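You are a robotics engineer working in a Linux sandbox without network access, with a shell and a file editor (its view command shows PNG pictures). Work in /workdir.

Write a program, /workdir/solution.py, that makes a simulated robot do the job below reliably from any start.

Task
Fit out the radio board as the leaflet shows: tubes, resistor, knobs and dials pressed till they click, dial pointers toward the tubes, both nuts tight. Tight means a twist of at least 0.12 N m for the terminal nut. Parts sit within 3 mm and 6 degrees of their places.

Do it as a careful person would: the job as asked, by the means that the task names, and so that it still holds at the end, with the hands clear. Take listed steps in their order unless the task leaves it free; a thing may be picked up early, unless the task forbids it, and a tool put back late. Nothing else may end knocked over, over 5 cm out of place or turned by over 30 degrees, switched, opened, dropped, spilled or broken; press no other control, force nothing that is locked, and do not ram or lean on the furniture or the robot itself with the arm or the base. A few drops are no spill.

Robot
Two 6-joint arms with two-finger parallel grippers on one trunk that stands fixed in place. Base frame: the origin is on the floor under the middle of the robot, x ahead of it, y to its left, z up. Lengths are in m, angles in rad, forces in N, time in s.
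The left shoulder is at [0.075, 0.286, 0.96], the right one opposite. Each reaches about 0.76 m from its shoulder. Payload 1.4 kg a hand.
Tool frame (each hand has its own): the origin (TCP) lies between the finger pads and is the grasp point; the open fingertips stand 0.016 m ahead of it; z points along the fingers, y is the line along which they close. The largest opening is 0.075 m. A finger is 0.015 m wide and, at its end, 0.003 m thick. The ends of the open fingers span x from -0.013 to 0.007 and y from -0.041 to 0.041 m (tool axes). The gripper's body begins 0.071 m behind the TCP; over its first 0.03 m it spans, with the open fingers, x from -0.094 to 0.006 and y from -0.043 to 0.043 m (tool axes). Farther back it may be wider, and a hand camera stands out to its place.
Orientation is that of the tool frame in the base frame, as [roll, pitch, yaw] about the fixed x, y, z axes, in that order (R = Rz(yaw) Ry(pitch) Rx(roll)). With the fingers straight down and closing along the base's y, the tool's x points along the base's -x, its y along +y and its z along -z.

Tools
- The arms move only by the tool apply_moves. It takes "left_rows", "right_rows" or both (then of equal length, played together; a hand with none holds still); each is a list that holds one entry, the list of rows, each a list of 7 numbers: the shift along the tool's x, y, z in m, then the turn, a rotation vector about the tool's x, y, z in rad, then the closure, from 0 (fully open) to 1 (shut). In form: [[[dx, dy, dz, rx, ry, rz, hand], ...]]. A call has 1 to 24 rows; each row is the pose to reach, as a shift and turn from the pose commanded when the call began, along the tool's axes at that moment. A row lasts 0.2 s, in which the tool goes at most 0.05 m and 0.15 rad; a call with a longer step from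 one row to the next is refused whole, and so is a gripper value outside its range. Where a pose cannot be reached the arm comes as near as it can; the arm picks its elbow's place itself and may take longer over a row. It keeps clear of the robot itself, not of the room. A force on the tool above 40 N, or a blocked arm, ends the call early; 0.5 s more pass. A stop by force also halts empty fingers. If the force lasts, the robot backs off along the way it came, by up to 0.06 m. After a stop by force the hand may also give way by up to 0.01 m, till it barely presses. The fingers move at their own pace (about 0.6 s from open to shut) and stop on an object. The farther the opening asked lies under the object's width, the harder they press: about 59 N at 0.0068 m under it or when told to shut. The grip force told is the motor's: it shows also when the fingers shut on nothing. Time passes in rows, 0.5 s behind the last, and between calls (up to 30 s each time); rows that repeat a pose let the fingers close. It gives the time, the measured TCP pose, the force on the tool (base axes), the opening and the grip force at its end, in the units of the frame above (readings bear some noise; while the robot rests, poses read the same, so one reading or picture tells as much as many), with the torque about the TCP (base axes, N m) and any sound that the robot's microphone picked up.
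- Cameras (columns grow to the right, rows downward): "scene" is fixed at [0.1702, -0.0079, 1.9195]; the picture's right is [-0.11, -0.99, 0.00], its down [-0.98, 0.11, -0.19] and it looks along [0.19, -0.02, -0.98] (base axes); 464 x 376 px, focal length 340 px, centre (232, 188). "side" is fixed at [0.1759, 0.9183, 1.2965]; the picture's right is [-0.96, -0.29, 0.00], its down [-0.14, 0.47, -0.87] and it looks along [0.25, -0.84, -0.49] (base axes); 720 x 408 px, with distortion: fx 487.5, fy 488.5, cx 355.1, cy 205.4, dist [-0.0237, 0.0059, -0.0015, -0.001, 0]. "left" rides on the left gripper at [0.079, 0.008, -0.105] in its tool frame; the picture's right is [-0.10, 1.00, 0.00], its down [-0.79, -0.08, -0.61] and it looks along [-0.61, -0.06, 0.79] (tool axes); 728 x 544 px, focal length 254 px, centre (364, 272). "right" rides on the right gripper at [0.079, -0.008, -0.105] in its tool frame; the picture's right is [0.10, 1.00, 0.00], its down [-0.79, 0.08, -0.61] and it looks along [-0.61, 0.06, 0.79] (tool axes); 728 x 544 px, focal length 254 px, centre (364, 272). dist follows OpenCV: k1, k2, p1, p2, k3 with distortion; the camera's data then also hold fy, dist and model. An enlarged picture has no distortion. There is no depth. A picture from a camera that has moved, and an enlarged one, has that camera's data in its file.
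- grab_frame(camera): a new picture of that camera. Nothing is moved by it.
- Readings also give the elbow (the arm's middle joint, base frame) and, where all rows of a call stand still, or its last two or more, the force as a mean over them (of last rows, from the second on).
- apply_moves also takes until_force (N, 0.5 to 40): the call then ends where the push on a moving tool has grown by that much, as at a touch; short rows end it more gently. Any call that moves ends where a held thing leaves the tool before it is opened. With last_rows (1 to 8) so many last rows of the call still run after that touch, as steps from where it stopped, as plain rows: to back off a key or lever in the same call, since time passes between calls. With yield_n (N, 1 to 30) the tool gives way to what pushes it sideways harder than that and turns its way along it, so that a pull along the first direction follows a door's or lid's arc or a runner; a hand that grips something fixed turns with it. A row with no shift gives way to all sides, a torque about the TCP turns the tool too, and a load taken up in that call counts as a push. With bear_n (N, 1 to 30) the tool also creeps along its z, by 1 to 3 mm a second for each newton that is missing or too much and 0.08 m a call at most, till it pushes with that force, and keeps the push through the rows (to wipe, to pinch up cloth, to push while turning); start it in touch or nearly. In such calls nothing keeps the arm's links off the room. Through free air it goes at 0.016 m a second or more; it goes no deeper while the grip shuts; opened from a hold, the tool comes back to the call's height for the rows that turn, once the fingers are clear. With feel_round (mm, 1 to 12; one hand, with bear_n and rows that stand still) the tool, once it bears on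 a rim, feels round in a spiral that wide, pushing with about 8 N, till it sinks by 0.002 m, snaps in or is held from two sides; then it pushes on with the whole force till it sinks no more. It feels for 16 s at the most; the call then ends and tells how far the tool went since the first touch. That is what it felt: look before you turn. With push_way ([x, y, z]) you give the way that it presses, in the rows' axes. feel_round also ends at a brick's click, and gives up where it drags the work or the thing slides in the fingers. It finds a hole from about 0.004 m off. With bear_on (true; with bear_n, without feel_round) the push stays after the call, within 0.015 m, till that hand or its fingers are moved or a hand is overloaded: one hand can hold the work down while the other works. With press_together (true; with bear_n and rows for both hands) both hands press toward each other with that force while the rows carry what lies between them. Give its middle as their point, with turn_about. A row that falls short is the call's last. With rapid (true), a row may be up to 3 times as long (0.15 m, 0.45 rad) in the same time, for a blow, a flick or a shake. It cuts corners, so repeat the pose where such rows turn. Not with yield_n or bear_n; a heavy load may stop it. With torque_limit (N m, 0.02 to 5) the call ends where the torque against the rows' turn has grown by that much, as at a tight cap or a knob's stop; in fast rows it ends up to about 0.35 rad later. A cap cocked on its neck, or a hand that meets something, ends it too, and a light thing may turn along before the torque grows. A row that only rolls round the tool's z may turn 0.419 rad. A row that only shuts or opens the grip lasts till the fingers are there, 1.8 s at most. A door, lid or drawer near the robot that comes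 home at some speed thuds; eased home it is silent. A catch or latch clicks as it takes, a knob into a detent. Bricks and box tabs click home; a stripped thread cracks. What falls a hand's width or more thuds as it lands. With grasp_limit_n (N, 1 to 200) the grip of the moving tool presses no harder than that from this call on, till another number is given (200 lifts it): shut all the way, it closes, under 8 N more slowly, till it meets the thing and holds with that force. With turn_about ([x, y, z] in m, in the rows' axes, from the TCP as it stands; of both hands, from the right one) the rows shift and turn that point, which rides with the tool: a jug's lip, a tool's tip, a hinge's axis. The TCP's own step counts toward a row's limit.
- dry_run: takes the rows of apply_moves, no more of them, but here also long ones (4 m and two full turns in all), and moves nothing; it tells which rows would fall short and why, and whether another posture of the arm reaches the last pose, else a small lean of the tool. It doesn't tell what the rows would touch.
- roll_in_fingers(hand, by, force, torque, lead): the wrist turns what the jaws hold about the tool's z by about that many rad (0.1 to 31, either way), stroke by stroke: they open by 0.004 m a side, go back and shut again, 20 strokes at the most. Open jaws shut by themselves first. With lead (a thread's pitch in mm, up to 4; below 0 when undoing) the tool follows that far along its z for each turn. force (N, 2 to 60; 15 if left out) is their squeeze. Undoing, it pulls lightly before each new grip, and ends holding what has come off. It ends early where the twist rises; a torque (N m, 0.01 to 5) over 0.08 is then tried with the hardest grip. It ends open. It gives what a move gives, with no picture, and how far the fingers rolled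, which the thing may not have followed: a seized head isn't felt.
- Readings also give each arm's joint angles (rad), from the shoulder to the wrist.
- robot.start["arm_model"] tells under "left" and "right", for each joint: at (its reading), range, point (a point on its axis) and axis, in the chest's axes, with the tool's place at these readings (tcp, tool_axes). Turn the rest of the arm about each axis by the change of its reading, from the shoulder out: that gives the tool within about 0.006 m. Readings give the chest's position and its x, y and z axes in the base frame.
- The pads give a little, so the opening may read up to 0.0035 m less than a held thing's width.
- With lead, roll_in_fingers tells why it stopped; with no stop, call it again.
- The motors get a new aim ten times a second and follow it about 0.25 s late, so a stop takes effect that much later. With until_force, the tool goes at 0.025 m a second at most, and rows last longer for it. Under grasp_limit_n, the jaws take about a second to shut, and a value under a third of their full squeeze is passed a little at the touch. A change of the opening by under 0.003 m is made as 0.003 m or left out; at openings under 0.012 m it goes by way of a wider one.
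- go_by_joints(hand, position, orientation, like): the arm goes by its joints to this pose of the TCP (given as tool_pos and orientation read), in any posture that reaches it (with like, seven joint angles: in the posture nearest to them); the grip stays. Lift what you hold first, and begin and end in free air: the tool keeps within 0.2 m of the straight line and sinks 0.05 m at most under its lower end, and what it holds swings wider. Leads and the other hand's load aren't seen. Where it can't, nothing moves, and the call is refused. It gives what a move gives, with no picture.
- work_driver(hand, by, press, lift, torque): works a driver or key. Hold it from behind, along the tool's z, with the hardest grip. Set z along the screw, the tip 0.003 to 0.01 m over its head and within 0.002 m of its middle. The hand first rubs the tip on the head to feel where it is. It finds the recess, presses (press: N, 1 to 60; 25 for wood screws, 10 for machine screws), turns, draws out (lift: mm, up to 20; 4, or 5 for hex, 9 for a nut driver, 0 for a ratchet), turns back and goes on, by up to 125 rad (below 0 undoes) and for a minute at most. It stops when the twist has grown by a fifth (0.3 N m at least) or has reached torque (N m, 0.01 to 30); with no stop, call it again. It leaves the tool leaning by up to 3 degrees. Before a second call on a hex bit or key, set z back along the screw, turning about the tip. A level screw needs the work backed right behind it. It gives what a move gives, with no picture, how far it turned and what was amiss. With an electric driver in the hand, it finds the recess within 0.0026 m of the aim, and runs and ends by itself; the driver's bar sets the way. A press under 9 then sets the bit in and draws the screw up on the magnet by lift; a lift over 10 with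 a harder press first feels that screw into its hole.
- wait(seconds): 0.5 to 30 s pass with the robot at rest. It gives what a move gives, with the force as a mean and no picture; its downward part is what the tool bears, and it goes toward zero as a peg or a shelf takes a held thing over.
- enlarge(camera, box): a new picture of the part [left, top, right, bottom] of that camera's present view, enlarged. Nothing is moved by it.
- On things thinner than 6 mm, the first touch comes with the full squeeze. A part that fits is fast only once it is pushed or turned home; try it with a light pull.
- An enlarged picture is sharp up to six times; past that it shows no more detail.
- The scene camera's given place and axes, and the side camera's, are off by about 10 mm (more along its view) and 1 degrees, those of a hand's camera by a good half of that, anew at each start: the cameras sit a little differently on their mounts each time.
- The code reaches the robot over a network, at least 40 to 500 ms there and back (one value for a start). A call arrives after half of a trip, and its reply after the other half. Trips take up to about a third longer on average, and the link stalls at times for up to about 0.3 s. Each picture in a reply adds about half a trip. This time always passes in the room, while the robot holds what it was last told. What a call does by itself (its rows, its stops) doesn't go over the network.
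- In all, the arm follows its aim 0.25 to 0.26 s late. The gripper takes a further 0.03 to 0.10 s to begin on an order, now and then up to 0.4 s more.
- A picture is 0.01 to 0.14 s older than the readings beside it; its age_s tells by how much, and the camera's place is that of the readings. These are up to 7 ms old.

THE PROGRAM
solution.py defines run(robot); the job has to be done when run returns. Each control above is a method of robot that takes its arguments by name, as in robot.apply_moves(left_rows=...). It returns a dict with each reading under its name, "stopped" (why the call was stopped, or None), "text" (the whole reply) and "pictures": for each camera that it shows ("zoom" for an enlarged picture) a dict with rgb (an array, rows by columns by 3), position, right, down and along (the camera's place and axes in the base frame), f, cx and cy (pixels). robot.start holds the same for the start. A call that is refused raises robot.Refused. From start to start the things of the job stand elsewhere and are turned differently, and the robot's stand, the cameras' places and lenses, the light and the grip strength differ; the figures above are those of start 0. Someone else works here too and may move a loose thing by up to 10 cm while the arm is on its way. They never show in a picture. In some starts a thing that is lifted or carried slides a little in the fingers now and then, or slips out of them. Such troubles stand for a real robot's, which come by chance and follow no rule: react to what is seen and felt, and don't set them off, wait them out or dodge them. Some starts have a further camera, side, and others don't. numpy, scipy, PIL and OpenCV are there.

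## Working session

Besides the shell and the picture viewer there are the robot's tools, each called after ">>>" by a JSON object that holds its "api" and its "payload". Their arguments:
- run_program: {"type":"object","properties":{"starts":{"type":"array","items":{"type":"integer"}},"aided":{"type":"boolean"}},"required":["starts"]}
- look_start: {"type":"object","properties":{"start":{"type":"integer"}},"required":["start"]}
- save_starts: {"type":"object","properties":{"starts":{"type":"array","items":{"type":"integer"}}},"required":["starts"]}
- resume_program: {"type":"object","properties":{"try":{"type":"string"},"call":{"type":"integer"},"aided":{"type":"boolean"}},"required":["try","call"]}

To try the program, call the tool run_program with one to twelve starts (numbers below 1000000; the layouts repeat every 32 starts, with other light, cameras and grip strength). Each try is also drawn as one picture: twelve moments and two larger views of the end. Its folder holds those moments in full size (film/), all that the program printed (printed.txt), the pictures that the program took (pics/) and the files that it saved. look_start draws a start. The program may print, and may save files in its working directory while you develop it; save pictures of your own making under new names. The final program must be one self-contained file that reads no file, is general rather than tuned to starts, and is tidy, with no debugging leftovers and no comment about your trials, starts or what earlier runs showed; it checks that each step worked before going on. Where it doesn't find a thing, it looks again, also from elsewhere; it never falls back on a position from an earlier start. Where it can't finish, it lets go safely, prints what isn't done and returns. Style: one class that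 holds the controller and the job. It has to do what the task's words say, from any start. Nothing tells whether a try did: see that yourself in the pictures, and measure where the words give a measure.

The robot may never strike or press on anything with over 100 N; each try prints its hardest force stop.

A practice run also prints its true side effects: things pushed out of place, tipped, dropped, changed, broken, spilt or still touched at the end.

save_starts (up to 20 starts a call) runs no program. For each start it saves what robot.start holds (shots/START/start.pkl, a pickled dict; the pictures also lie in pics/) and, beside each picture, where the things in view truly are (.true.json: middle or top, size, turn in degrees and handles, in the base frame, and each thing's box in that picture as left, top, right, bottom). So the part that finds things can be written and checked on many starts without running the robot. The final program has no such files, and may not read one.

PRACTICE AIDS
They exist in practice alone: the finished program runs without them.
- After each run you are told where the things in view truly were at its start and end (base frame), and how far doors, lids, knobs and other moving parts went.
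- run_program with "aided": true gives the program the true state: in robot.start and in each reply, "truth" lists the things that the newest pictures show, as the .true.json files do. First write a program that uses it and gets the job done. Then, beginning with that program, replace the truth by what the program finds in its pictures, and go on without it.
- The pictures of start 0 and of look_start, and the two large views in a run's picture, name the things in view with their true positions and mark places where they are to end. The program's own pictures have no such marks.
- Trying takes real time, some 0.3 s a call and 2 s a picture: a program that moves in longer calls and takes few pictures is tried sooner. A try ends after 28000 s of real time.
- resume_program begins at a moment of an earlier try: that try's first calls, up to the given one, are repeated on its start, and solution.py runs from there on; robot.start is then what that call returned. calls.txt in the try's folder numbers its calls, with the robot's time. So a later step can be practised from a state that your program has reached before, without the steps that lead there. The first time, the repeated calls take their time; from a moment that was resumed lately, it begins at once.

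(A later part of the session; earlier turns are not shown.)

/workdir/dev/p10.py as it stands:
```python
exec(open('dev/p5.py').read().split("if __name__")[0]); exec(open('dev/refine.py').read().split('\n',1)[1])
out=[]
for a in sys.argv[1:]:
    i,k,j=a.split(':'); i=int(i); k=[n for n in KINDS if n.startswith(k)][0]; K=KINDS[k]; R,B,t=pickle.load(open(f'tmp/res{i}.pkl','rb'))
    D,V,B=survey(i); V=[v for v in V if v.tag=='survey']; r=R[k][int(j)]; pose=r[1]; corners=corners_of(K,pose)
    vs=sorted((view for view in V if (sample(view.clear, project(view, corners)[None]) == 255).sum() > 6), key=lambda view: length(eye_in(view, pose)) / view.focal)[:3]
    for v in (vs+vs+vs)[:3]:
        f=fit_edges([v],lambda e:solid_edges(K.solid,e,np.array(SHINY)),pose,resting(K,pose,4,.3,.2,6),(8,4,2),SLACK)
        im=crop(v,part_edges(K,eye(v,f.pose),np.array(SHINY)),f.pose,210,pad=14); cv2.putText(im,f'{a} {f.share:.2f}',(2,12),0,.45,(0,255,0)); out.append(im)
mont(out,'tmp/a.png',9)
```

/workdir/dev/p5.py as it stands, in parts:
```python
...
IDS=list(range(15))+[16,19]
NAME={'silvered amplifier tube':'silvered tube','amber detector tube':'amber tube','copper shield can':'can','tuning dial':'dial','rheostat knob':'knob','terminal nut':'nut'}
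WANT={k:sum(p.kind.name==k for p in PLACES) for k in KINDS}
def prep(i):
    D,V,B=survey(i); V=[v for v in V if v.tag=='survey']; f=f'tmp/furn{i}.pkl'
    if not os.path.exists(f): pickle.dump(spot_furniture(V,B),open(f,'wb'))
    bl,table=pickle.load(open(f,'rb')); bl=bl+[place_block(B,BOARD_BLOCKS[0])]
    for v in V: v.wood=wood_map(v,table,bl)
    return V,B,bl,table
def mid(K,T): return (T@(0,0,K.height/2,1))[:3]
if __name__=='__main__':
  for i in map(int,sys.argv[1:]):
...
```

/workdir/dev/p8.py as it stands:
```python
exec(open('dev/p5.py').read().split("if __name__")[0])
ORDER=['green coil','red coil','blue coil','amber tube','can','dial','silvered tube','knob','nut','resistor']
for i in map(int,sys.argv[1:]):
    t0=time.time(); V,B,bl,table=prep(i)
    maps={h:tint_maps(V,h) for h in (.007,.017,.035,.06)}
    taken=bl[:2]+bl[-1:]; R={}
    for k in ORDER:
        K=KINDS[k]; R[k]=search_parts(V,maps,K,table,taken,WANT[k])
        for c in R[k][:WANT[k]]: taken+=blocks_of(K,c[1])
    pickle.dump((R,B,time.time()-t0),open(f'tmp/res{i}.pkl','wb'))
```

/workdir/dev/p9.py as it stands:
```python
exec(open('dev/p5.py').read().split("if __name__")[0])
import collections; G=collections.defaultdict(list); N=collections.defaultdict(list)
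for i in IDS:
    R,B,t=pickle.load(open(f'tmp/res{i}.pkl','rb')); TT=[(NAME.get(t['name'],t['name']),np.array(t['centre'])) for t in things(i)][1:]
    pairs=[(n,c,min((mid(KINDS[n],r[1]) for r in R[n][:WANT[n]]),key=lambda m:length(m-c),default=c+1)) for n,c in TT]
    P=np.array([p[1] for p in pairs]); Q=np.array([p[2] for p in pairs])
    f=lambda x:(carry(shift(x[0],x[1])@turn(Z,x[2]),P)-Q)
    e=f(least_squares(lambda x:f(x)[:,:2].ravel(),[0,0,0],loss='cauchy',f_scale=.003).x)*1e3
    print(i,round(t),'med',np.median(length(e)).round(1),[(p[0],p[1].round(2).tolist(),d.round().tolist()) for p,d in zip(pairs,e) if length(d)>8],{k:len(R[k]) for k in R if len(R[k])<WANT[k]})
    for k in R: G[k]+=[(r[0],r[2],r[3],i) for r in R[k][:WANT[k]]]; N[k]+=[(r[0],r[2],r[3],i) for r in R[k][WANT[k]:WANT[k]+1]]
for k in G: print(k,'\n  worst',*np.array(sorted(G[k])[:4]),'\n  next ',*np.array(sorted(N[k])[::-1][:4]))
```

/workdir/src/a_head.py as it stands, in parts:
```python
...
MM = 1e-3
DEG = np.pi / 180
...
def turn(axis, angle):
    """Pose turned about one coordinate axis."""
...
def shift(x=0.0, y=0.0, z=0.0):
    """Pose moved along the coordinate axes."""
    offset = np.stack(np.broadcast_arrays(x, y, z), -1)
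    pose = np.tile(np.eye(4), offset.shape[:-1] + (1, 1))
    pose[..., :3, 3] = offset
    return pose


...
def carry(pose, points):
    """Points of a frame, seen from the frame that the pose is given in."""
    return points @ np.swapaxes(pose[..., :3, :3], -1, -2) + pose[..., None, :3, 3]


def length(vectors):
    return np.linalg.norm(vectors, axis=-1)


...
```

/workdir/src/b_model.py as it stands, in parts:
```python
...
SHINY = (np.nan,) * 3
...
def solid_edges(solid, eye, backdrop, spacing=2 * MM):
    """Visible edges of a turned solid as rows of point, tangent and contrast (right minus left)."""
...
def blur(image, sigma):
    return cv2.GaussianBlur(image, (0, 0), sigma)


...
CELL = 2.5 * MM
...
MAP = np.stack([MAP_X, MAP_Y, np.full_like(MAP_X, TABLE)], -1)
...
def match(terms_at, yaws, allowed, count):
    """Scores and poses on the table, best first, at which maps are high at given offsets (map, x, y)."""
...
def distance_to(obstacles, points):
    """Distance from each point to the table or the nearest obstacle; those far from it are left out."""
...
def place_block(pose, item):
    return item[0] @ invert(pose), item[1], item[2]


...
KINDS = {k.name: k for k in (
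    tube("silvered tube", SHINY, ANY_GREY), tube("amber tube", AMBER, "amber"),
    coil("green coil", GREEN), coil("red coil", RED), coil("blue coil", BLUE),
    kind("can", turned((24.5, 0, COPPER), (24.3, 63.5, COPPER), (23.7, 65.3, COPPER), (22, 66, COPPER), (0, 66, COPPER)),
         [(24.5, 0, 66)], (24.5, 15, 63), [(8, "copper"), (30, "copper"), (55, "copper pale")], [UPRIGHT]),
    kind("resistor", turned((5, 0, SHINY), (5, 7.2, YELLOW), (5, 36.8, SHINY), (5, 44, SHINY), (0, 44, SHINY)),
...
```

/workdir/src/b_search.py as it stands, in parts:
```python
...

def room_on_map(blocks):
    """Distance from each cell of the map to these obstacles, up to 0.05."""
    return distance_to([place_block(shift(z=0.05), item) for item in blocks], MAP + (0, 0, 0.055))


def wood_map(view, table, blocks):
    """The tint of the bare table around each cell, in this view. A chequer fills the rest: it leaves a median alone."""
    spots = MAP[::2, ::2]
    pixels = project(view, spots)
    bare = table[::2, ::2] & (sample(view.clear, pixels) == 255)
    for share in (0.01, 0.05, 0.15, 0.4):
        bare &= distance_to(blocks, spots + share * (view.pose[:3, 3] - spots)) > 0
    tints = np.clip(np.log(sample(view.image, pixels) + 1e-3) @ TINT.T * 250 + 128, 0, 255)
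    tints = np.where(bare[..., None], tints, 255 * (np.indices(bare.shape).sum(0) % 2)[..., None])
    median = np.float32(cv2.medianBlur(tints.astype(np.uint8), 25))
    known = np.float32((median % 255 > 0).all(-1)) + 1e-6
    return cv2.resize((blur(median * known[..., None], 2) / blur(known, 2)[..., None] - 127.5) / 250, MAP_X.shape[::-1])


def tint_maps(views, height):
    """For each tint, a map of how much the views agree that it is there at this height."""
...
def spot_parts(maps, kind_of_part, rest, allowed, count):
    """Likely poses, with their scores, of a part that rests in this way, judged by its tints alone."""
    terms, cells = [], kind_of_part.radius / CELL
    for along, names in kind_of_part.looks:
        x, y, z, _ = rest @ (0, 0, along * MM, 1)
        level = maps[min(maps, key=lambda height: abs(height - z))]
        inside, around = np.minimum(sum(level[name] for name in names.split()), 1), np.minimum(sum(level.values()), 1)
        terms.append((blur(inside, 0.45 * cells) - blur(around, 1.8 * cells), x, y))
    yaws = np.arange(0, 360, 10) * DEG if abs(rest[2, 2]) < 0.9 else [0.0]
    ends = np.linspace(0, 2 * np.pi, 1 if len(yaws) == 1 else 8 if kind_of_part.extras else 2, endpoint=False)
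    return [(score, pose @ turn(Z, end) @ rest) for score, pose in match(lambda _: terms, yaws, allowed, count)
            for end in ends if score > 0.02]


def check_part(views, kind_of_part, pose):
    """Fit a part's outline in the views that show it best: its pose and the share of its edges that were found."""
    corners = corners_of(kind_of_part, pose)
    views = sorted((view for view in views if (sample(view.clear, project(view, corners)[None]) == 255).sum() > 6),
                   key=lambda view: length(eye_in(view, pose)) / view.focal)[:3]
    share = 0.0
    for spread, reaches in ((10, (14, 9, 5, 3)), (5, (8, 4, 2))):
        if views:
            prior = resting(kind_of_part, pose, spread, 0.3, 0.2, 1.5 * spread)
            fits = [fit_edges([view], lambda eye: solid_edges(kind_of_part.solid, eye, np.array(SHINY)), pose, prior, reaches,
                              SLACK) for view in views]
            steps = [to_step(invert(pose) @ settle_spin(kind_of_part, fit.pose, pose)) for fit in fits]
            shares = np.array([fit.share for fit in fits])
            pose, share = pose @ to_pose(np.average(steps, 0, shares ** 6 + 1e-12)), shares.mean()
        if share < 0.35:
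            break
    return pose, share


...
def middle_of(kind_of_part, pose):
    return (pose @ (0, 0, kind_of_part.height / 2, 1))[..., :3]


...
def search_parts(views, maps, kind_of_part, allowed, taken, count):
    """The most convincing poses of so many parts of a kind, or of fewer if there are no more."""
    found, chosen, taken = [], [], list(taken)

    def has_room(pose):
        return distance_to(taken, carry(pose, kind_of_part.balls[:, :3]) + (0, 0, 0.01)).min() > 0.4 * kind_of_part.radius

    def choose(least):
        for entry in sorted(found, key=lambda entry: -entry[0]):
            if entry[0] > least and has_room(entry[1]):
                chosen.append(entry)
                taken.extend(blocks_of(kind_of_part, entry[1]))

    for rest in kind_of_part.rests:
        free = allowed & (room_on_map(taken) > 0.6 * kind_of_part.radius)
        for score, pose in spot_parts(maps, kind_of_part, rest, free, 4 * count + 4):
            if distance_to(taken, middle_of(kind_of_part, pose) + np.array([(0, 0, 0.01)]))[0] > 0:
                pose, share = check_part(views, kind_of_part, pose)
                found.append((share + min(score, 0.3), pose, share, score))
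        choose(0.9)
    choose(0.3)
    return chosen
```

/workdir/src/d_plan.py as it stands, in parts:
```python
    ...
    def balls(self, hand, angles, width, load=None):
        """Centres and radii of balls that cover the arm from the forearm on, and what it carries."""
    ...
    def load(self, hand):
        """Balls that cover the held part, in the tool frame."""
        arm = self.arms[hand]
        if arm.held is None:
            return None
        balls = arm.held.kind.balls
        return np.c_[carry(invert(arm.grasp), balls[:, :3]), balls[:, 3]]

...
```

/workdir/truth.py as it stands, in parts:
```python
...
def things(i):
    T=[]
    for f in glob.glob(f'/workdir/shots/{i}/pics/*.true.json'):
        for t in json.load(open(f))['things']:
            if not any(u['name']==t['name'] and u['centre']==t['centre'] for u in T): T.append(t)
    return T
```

View /workdir/tmp/a.png

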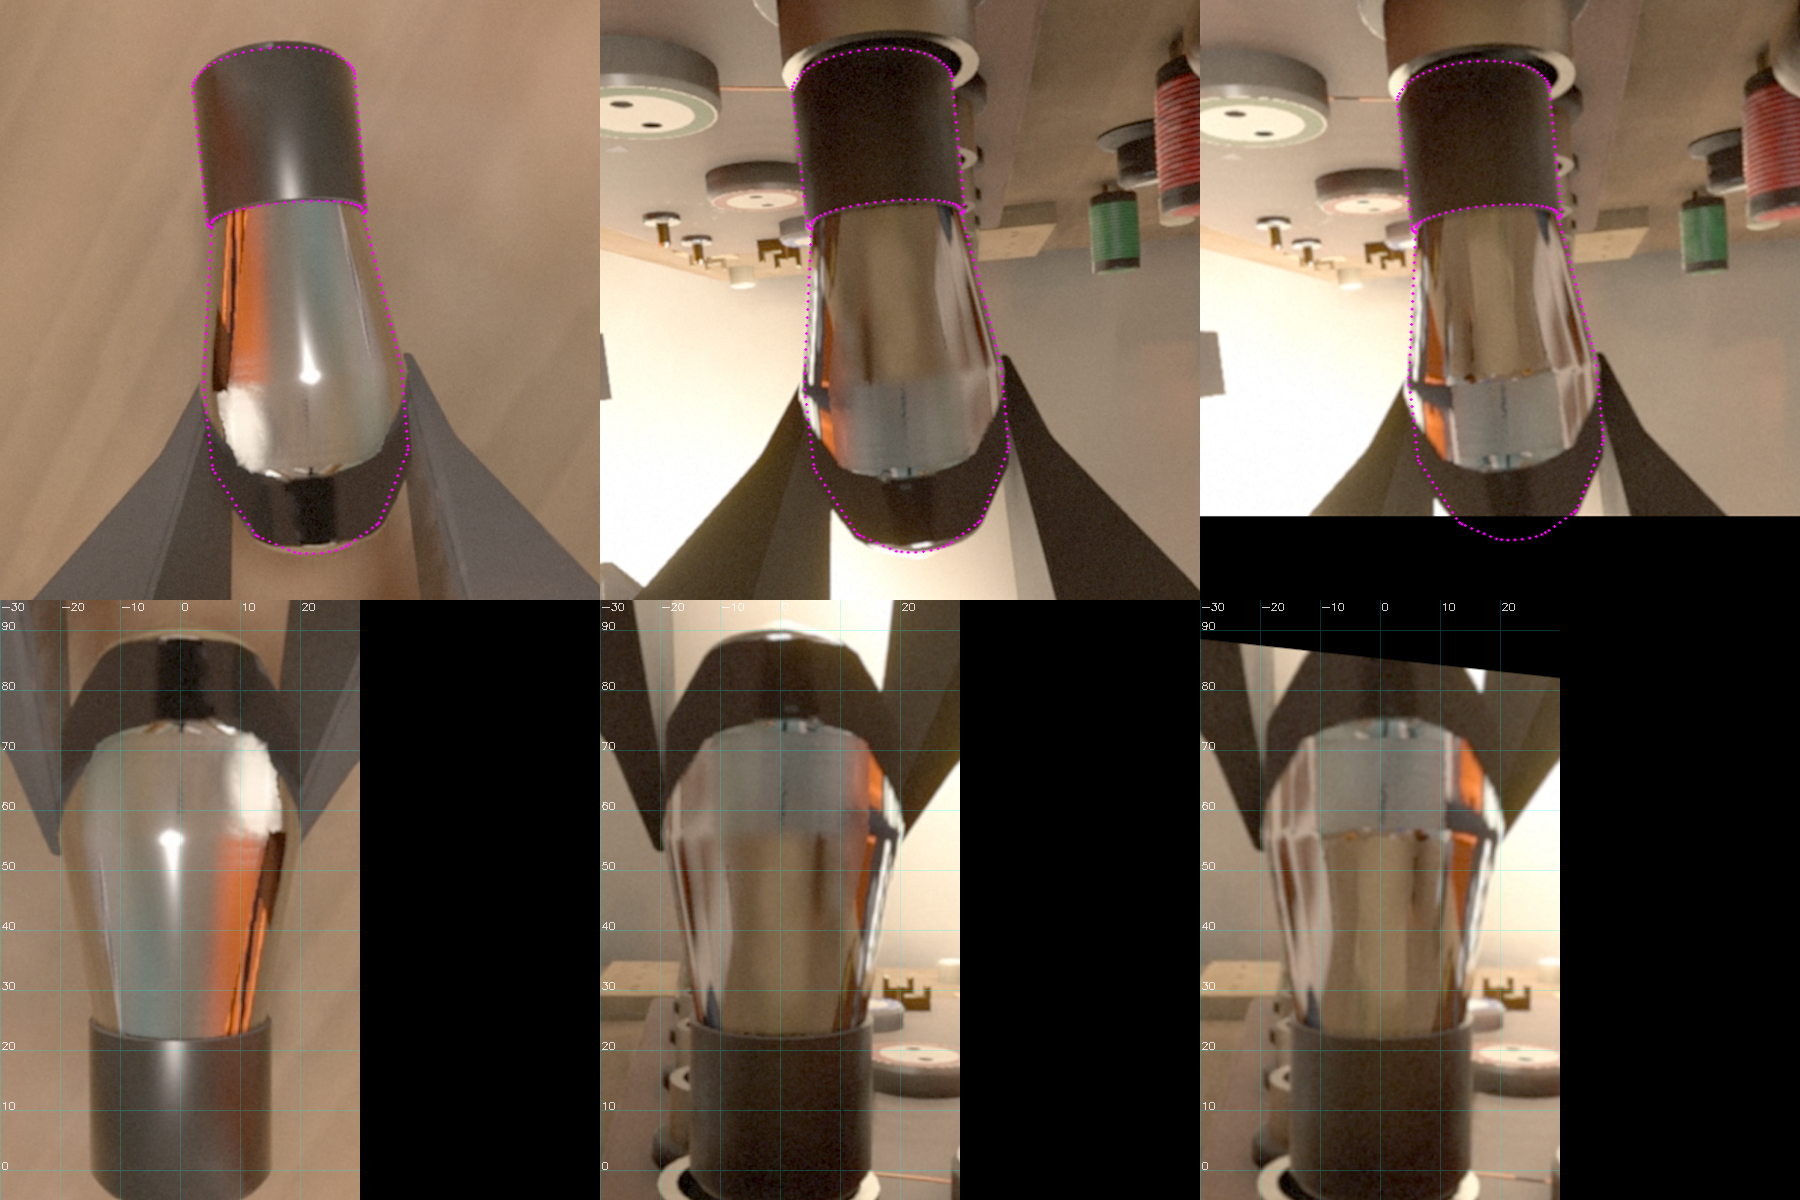

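```bash
cd /workdir && python - <<'E'
s=open('/workdir/src/b_search.py').read()
a=s.index('def room_on_map'); b=s.index('def wood_map')
s=s[:a]+'''def gap_to(blocks, points):
    """Distance from points to these obstacles alone, up to 0.05."""
    return distance_to([place_block(shift(z=0.05), item) for item in blocks], points + (0, 0, 0.05))


def room_on_map(blocks):
    return gap_to(blocks, MAP + (0, 0, 5 * MM))


'''+s[b:]
s=s.replace("terms.append((blur(inside, 0.45 * cells) - blur(around, 1.8 * cells), x, y))","terms.append((blur(inside, 0.4 * cells) - 0.7 * blur(around * allowed, 1.8 * cells), x, y))")
s=s.replace("lambda eye: solid_edges(kind_of_part.solid, eye, np.array(SHINY))","lambda eye: plain_edges(kind_of_part, eye)")
s=s.replace('''def check_part''','''def plain_edges(kind_of_part, eye):
    """The edges of a part that show against the table; a mirror's outline takes the table's colour."""
    edges = solid_edges(kind_of_part.solid, eye, np.array(SHINY), 1.5 * MM)
    return edges[edges[:, 2] < 26 * MM] if kind_of_part.name == "silvered tube" else edges


def check_part''')
s=s.replace("return distance_to(taken, carry(pose, kind_of_part.balls[:, :3]) + (0, 0, 0.01)).min() > 0.4 * kind_of_part.radius","return (gap_to(taken, carry(pose, kind_of_part.balls[:, :3])) > 0.6 * kind_of_part.balls[:, 3]).all()")
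s=s.replace("""            if distance_to(taken, middle_of(kind_of_part, pose) + np.array([(0, 0, 0.01)]))[0] > 0:
                pose, share = check_part(views, kind_of_part, pose)
                found.append((share + min(score, 0.3), pose, share, score))
""","""            pose, share = check_part(views, kind_of_part, pose)
            far = np.clip(length(pose[:3, 3] - BC) / 0.1 - 5.2, 0, 1.5)
            found.append((share + min(score, 0.3) - 0.15 * far, pose, share, score))
""")
open('/workdir/src/b_search.py','w').write(s)
s=open('/workdir/dev/p8.py').read().replace("R={}","R={}; BC=B[:3,3]"); open('/workdir/dev/p8.py','w').write(s)
s=open('/workdir/dev/p10.py').read().replace("solid_edges(K.solid,e,np.array(SHINY))","plain_edges(K,e)"); open('/workdir/dev/p10.py','w').write(s)
E
(python dev/p8.py 0 1 2 3 4 5 6 7 8 & python dev/p8.py 9 10 11 12 13 14 16 19; wait) 2>&1 | tail -30; python dev/p9.py
```

```text
0 25 med 2.8 [('silvered tube', [0.59, 0.05, 0.76], [-55.0, 66.0, -0.0]), ('silvered tube', [0.3, 0.21, 0.76], [23.0, -13.0, -30.0]), ('silvered tube', [0.46, 0.48, 0.76], [183.0, 249.0, -30.0]), ('dial', [0.6, -0.14, 0.75], [191.0, 368.0, -0.0]), ('knob', [0.29, -0.48, 0.75], [-380.0, -146.0, 0.0])] {}
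1 24 med 2.4 [('silvered tube', [0.64, 0.07, 0.76], [-62.0, 227.0, -0.0])] {}
2 23 med 2.2 [('silvered tube', [0.72, 0.43, 0.76], [23.0, 15.0, -30.0]), ('silvered tube', [0.36, 0.25, 0.76], [3.0, -155.0, -0.0])] {}
3 22 med 1.3 [('silvered tube', [0.59, 0.4, 0.76], [-52.0, 89.0, -30.0]), ('silvered tube', [0.46, 0.33, 0.79], [-178.0, 12.0, 2.0]), ('silvered tube', [0.31, 0.46, 0.76], [-332.0, 148.0, -30.0]), ('silvered tube', [0.2, 0.31, 0.76], [-438.0, -12.0, -31.0])] {}
4 25 med 1.1 [('red coil', [0.53, -0.2, 0.76], [8.0, 2.0, -0.0]), ('silvered tube', [0.67, 0.29, 0.76], [-52.0, -5.0, -1.0]), ('silvered tube', [0.65, 0.11, 0.76], [-88.0, 124.0, -0.0]), ('silvered tube', [0.62, 0.58, 0.76], [140.0, 44.0, -0.0])] {}
5 23 med 1.7 [('silvered tube', [0.65, 0.34, 0.76], [220.0, -155.0, -0.0]), ('silvered tube', [0.35, 0.26, 0.76], [-13.0, 17.0, -30.0]), ('knob', [0.6, -0.22, 0.75], [215.0, 276.0, 0.0])] {}
6 22 med 2.9 [('silvered tube', [0.35, 0.33, 0.76], [108.0, -109.0, -30.0]), ('silvered tube', [0.57, 0.14, 0.76], [-44.0, 48.0, -0.0]), ('silvered tube', [0.25, 0.45, 0.76], [1.0, 11.0, -30.0]), ('knob', [0.58, 0.02, 0.75], [-223.0, 230.0, 0.0]), ('nut', [0.22, -0.16, 0.75], [-88.0, 178.0, -0.0])] {}
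7 22 med 1.4 [('silvered tube', [0.21, 0.35, 0.76], [-404.0, 435.0, -30.0]), ('silvered tube', [0.34, 0.29, 0.76], [-282.0, 369.0, -30.0]), ('silvered tube', [0.56, 0.17, 0.76], [-62.0, 249.0, -30.0]), ('silvered tube', [0.32, 0.38, 0.76], [-297.0, 466.0, -30.0])] {'resistor': 0}
8 25 med 2.1 [('silvered tube', [0.53, 0.58, 0.76], [-205.0, 154.0, -0.0]), ('silvered tube', [0.63, 0.55, 0.76], [-99.0, 130.0, -0.0]), ('silvered tube', [0.66, 0.23, 0.76], [-44.0, 13.0, -0.0])] {}
9 26 med 1.0 [('silvered tube', [0.62, 0.31, 0.76], [-58.0, 96.0, -0.0]), ('silvered tube', [0.68, 0.41, 0.76], [6.0, 198.0, -0.0])] {}
10 24 med 1.7 [('silvered tube', [0.34, 0.22, 0.76], [25.0, -11.0, -30.0]), ('silvered tube', [0.71, 0.25, 0.76], [306.0, 24.0, -0.0])] {'resistor': 0}
11 24 med 1.1 [('silvered tube', [0.37, 0.39, 0.76], [137.0, -14.0, -0.0]), ('silvered tube', [0.55, 0.19, 0.76], [-47.0, 31.0, -30.0]), ('knob', [0.39, -0.28, 0.75], [12.0, 147.0, 0.0])] {}
12 25 med 2.1 [('silvered tube', [0.35, 0.28, 0.76], [-329.0, 31.0, -0.0]), ('silvered tube', [0.66, 0.02, 0.76], [-77.0, 94.0, -0.0]), ('silvered tube', [0.68, 0.13, 0.76], [-5.0, -117.0, -0.0])] {}
13 25 med 1.5 [('silvered tube', [0.61, 0.55, 0.76], [130.0, 30.0, -0.0]), ('silvered tube', [0.78, 0.39, 0.76], [81.0, 237.0, -0.0])] {}
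14 25 med 1.3 [('silvered tube', [0.62, 0.58, 0.76], [-103.0, 366.0, -0.0]), ('silvered tube', [0.4, 0.54, 0.76], [-318.0, 325.0, -0.0]), ('silvered tube', [0.73, 0.32, 0.76], [12.0, 108.0, -0.0]), ('silvered tube', [0.31, 0.34, 0.76], [-411.0, 121.0, -0.0])] {}
16 23 med 1.2 [] {'resistor': 0}
19 24 med 2.1 [('silvered tube', [0.45, 0.49, 0.76], [-111.0, 12.0, -0.0]), ('silvered tube', [0.36, 0.35, 0.76], [-85.0, 29.0, -0.0]), ('knob', [0.34, 0.03, 0.75], [-381.0, 224.0, 0.0])] {}
green coil 
  worst [1.07 0.83 0.24 5.  ] [1.08 0.78 0.53 2.  ] [ 1.12  0.82  0.57 19.  ] [1.13 0.83 0.47 7.  ] 
  next  [ 0.66  0.36  0.47 11.  ] [ 0.62  0.32  0.3  14.  ] [0.61 0.31 0.53 4.  ] [0.61 0.31 0.49 0.  ]
red coil 
  worst [ 0.99  0.69  0.41 19.  ] [ 1.03  0.73  0.4  10.  ] [ 1.05  0.75  0.4  14.  ] [1.09 0.81 0.29 6.  ] 
  next  [ 0.75  0.45  0.37 13.  ] [ 0.64  0.34  0.46 12.  ] [0.64 0.34 0.34 0.  ] [0.64 0.34 0.35 7.  ]
blue coil 
  worst [ 1.04  0.74  0.47 16.  ] [ 1.11  0.81  0.48 13.  ] [1.12 0.82 0.55 7.  ] [1.13 0.83 0.56 0.  ] 
  next  [0.67 0.41 0.26 9.  ] [0.66 0.36 0.36 4.  ] [0.64 0.34 0.51 5.  ] [0.62 0.32 0.44 1.  ]
amber tube 
  worst [ 0.93  0.75  0.24 12.  ] [0.94 0.75 0.19 7.  ] [1.   0.73 0.27 9.  ] [ 1.    0.72  0.29 13.  ] 
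  next  [0.63 0.55 0.09 3.  ] [0.59 0.49 0.1  0.  ] [ 0.55  0.27  0.28 19.  ] [0.54 0.45 0.09 2.  ]
can 
  worst [ 0.84  0.54  0.42 19.  ] [ 0.88  0.58  0.46 10.  ] [0.89 0.59 0.58 1.  ] [0.92 0.62 0.33 7.  ] 
  next  [ 0.61  0.31  0.42 14.  ] [ 0.6   0.3   0.46 16.  ] [0.57 0.34 0.23 5.  ] [0.57 0.27 0.31 7.  ]
dial 
  worst [0.69 0.43 0.26 0.  ] [ 1.04  0.74  0.44 16.  ] [ 1.05  0.75  0.46 16.  ] [1.07 0.85 0.22 8.  ] 
  next  [0.84 0.54 0.38 2.  ] [0.83 0.53 0.37 3.  ] [0.81 0.51 0.34 8.  ] [0.79 0.49 0.35 5.  ]
silvered tube 
  worst [0.57 0.28 0.29 7.  ] [ 0.58  0.28  0.4  19.  ] [0.58 0.28 0.41 4.  ] [0.59 0.29 0.38 5.  ] 
  next  [ 0.64  0.34  0.31 10.  ] [0.64 0.34 0.42 0.  ] [0.62 0.32 0.33 9.  ] [ 0.62  0.32  0.33 12.  ]
knob 
  worst [ 0.57  0.27  0.52 19.  ] [0.62 0.54 0.4  5.  ] [0.64 0.34 0.51 0.  ] [0.74 0.44 0.42 6.  ] 
  next  [0.78 0.48 0.33 4.  ] [ 0.63  0.33  0.42 10.  ] [0.61 0.31 0.46 6.  ] [0.6  0.3  0.49 0.  ]
nut 
  worst [ 0.6   0.52  0.3  10.  ] [0.61 0.31 0.71 7.  ] [0.73 0.43 0.42 6.  ] [0.9  0.6  0.78 3.  ] 
  next  [ 0.9   0.6   0.45 11.  ] [ 0.82  0.52  0.36 19.  ] [0.82 0.52 0.34 5.  ] [ 0.74  0.44  0.37 12.  ]
resistor 
  worst [ 0.77  0.6   0.17 12.  ] [0.87 0.68 0.19 1.  ] [ 0.89  0.66  0.23 11.  ] [0.91 0.69 0.22 6.  ] 
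  next  [0.39 0.24 0.17 9.  ]
```

```bash
cd /workdir && cat > dev/p11.py <<'E'
exec(open('dev/p5.py').read().split("if __name__")[0])
RES={0:(.47,-.32),7:(.4,-.28),3:(.57,-.4),9:(.46,-.43),14:(.45,-.3),4:(.44,-.33),8:(.42,-.27),13:(.58,-.36),2:(.45,-.34),19:(.52,-.26),1:(.48,-.38),5:(.32,-.31),6:(.26,-.2),12:(.34,-.32),11:(.21,-.19),16:(.32,-.38),10:(.455,-.29)}
NUT={9:(.69,-.49),13:(.76,-.4),5:(.49,-.25),0:(.66,-.51),11:(.29,-.47),14:(.5,-.32),16:(.37,-.45),4:(.58,-.42),3:(.59,-.2),12:(.47,-.54),6:(.31,-.35),19:(.44,-.41),2:(.49,-.48),1:(.41,-.297),7:(.235,-.25),8:(.35,-.02),10:(.31,-.243)}
GT={}
for i in IDS:
    R,B,t=pickle.load(open(f'tmp/res{i}.pkl','rb')); TT=[(NAME.get(t['name'],t['name']),np.array(t['centre'])) for t in things(i)][1:]
    pairs=[(n,c,min((mid(KINDS[n],r[1]) for r in R[n][:WANT[n]]),key=lambda m:length(m-c),default=c+1)) for n,c in TT]
    P=np.array([p[1] for p in pairs]); Q=np.array([p[2] for p in pairs])
    f=lambda x:(carry(shift(x[0],x[1])@turn(Z,x[2]),P)-Q); e=f(least_squares(lambda x:f(x)[:,:2].ravel(),[0,0,0],loss='cauchy',f_scale=.003).x)
    GT[i]=[(p[0],q) for p,q in zip(pairs,e+Q)]
    for k,d,z in (('resistor',RES,.745),('nut',NUT,.7465)):
        c=np.r_[d[i],z]; m=min((mid(KINDS[k],r[1]) for r in R[k]),key=lambda m:length(m-c),default=c+1)
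        if length(m-c)>.015: print('unsure',i,k,c,m); m=c
        GT[i].append((k,m))
    V,B,bl,table=prep(i)
    pickle.dump(({h:{k:m.astype(np.float16) for k,m in tint_maps(V,h).items()} for h in (.007,.017,.035,.06)},B,bl,table),open(f'tmp/maps{i}.pkl','wb'))
pickle.dump(GT,open('tmp/gt.pkl','wb'))
E
python dev/p11.py
cat > dev/p12.py <<'E'
exec(open('dev/p5.py').read().split("if __name__")[0])
GT=pickle.load(open('tmp/gt.pkl','rb'))
ORDER=['green coil','red coil','blue coil','amber tube','can','dial','silvered tube','knob','nut','resistor']
def spot(maps,K,rest,allowed,count,si,so,w,looks,mask):
    terms,cells=[],K.radius/CELL
    for along,names in looks or K.looks:
        x,y,z,_=rest@(0,0,along*MM,1); level=maps[min(maps,key=lambda h:abs(h-z))]
        inside,around=np.minimum(sum(level[n] for n in names.split()),1),np.minimum(sum(level.values()),1)
        m=np.float32(mask)
        terms.append((blur(inside*m,si*cells)-w*blur(around*m,so*cells)/(blur(m,so*cells)+.05),x,y))
    yaws=np.arange(0,360,10)*DEG if abs(rest[2,2])<.9 else [0.]
    return [(s,p@rest) for s,p in match(lambda _:terms,yaws,allowed,count)]
M={}
for i in IDS:
    maps,B,bl,table=pickle.load(open(f'tmp/maps{i}.pkl','rb')); M[i]=maps,bl,table,room_on_map(bl[:2]+bl[-1:])
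def test(k,si,so,w,looks=None):
    K=KINDS[k]; ranks=[];D=[];sc=[]
    for i in IDS:
        maps,bl,table,room=M[i]; maps={h:{n:m.astype(np.float32) for n,m in l.items()} for h,l in maps.items()}
        room=room.copy()
        for n,c in GT[i]:
            if ORDER.index(n)<ORDER.index(k): room=np.minimum(room,length(MAP[...,:2]-c[:2])-KINDS[n].radius*(1.5 if 'tube' in n else 1))
        P=spot(maps,K,K.rests[0],table&(room>.6*K.radius),25,si,so,w,looks,table&(room>0))
        for n,c in GT[i]:
            if n==k and not (k=='red coil' and i in(4,11)) and c[2]<.785:
                d=[length((mid(K,p)-c)[:2]) for s,p in P]; j=[j for j in range(len(d)) if d[j]<.018]
                ranks.append((j[0] if j else 99,i)); D.append(d[j[0]] if j else np.nan); sc.append(P[j[0]][0] if j else np.nan)
    print(k,si,so,w,'worst',[tuple(r) for r in sorted(ranks)[::-1][:6]],'d',np.nanpercentile(D,[50,90])*1e3,'score',np.nanpercentile(sc,[0,10,50]))
if __name__=='__main__':
    for k in ['amber tube','can','dial','silvered tube','knob','nut','resistor']:
        for a in ((.4,1.8,.7),(.4,1.8,1),(.4,1.2,.7)): test(k,*a)
E
time python dev/p12.py
```

```text
unsure 7 resistor [ 0.4  -0.28  0.74] [1.4  0.72 1.75]
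unsure 7 nut [ 0.23 -0.25  0.75] [ 0.4  -0.28  0.75]
unsure 10 resistor [ 0.46 -0.29  0.74] [1.46 0.71 1.75]
unsure 10 nut [ 0.31 -0.24  0.75] [ 0.45 -0.3   0.75]
unsure 16 resistor [ 0.32 -0.38  0.74] [1.32 0.62 1.75]
amber tube 0.4 1.8 0.7 worst [(0, 19), (0, 16), (0, 14), (0, 13), (0, 12), (0, 11)] d [ 8.98 12.92] score [0.12 0.22 0.34]
amber tube 0.4 1.8 1 worst [(0, 19), (0, 16), (0, 14), (0, 13), (0, 12), (0, 11)] d [ 9.71 12.92] score [0.04 0.12 0.24]
amber tube 0.4 1.2 0.7 worst [(3, 12), (1, 7), (0, 19), (0, 16), (0, 14), (0, 13)] d [ 9.71 14.27] score [0.04 0.13 0.24]
can 0.4 1.8 0.7 worst [(16, 4), (6, 9), (5, 12), (5, 5), (3, 16), (2, 7)] d [14.5  17.53] score [0.03 0.2  0.44]
can 0.4 1.8 1 worst [(99, 9), (99, 4), (6, 12), (5, 5), (3, 16), (2, 7)] d [14.64 17.58] score [0.08 0.25 0.36]
can 0.4 1.2 0.7 worst [(99, 12), (99, 9), (99, 7), (99, 4), (7, 16), (5, 5)] d [15.18 16.99] score [0.08 0.14 0.36]
dial 0.4 1.8 0.7 worst [(99, 5), (14, 2), (12, 8), (8, 1), (7, 12), (7, 2)] d [ 4.68 15.4 ] score [0.2  0.26 0.37]
dial 0.4 1.8 1 worst [(99, 5), (15, 2), (11, 8), (7, 12), (6, 2), (5, 4)] d [ 4.7 15.4] score [0.17 0.23 0.32]
dial 0.4 1.2 0.7 worst [(99, 5), (12, 2), (9, 8), (8, 1), (6, 12), (5, 12)] d [ 5.52 12.14] score [0.17 0.21 0.31]
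silvered tube 0.4 1.8 0.7 worst [(99, 14), (99, 7), (99, 0), (24, 4), (23, 8), (17, 3)] d [ 9.16 13.06] score [0.16 0.24 0.33]
silvered tube 0.4 1.8 1 worst [(99, 14), (99, 8), (99, 7), (99, 0), (16, 4), (13, 3)] d [ 9.2  13.48] score [0.15 0.19 0.27]
silvered tube 0.4 1.2 0.7 worst [(99, 14), (99, 7), (99, 0), (23, 4), (21, 8), (20, 3)] d [ 9.41 13.44] score [0.13 0.18 0.26]
knob 0.4 1.8 0.7 worst [(24, 0), (5, 5), (3, 19), (2, 12), (1, 16), (1, 14)] d [2.74 4.34] score [0.22 0.37 0.51]
knob 0.4 1.8 1 worst [(17, 0), (3, 5), (2, 19), (1, 16), (1, 14), (1, 13)] d [2.77 4.34] score [0.18 0.32 0.47]
knob 0.4 1.2 0.7 worst [(99, 0), (3, 5), (1, 19), (1, 16), (1, 14), (1, 13)] d [2.78 4.68] score [0.27 0.32 0.44]
nut 0.4 1.8 0.7 worst [(99, 10), (19, 7), (8, 6), (4, 1), (2, 14), (2, 13)] d [3.36 5.02] score [0.18 0.43 0.74]
nut 0.4 1.8 1 worst [(99, 10), (9, 7), (7, 6), (3, 1), (2, 14), (2, 8)] d [3.36 5.3 ] score [0.15 0.39 0.67]
nut 0.4 1.2 0.7 worst [(99, 10), (21, 7), (10, 6), (4, 1), (2, 14), (2, 8)] d [3.63 5.33] score [0.14 0.34 0.62]
resistor 0.4 1.8 0.7 worst [(0, 19), (0, 16), (0, 14), (0, 13), (0, 12), (0, 11)] d [2.53 3.69] score [0.14 0.17 0.24]
resistor 0.4 1.8 1 worst [(0, 19), (0, 16), (0, 14), (0, 13), (0, 12), (0, 11)] d [2.53 3.69] score [0.07 0.09 0.16]
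resistor 0.4 1.2 0.7 worst [(0, 19), (0, 16), (0, 14), (0, 13), (0, 12), (0, 11)] d [2.55 3.69] score [0.08 0.1  0.17]
real	1m28.945s
user	1m12.408s
sys	0m16.677s
```

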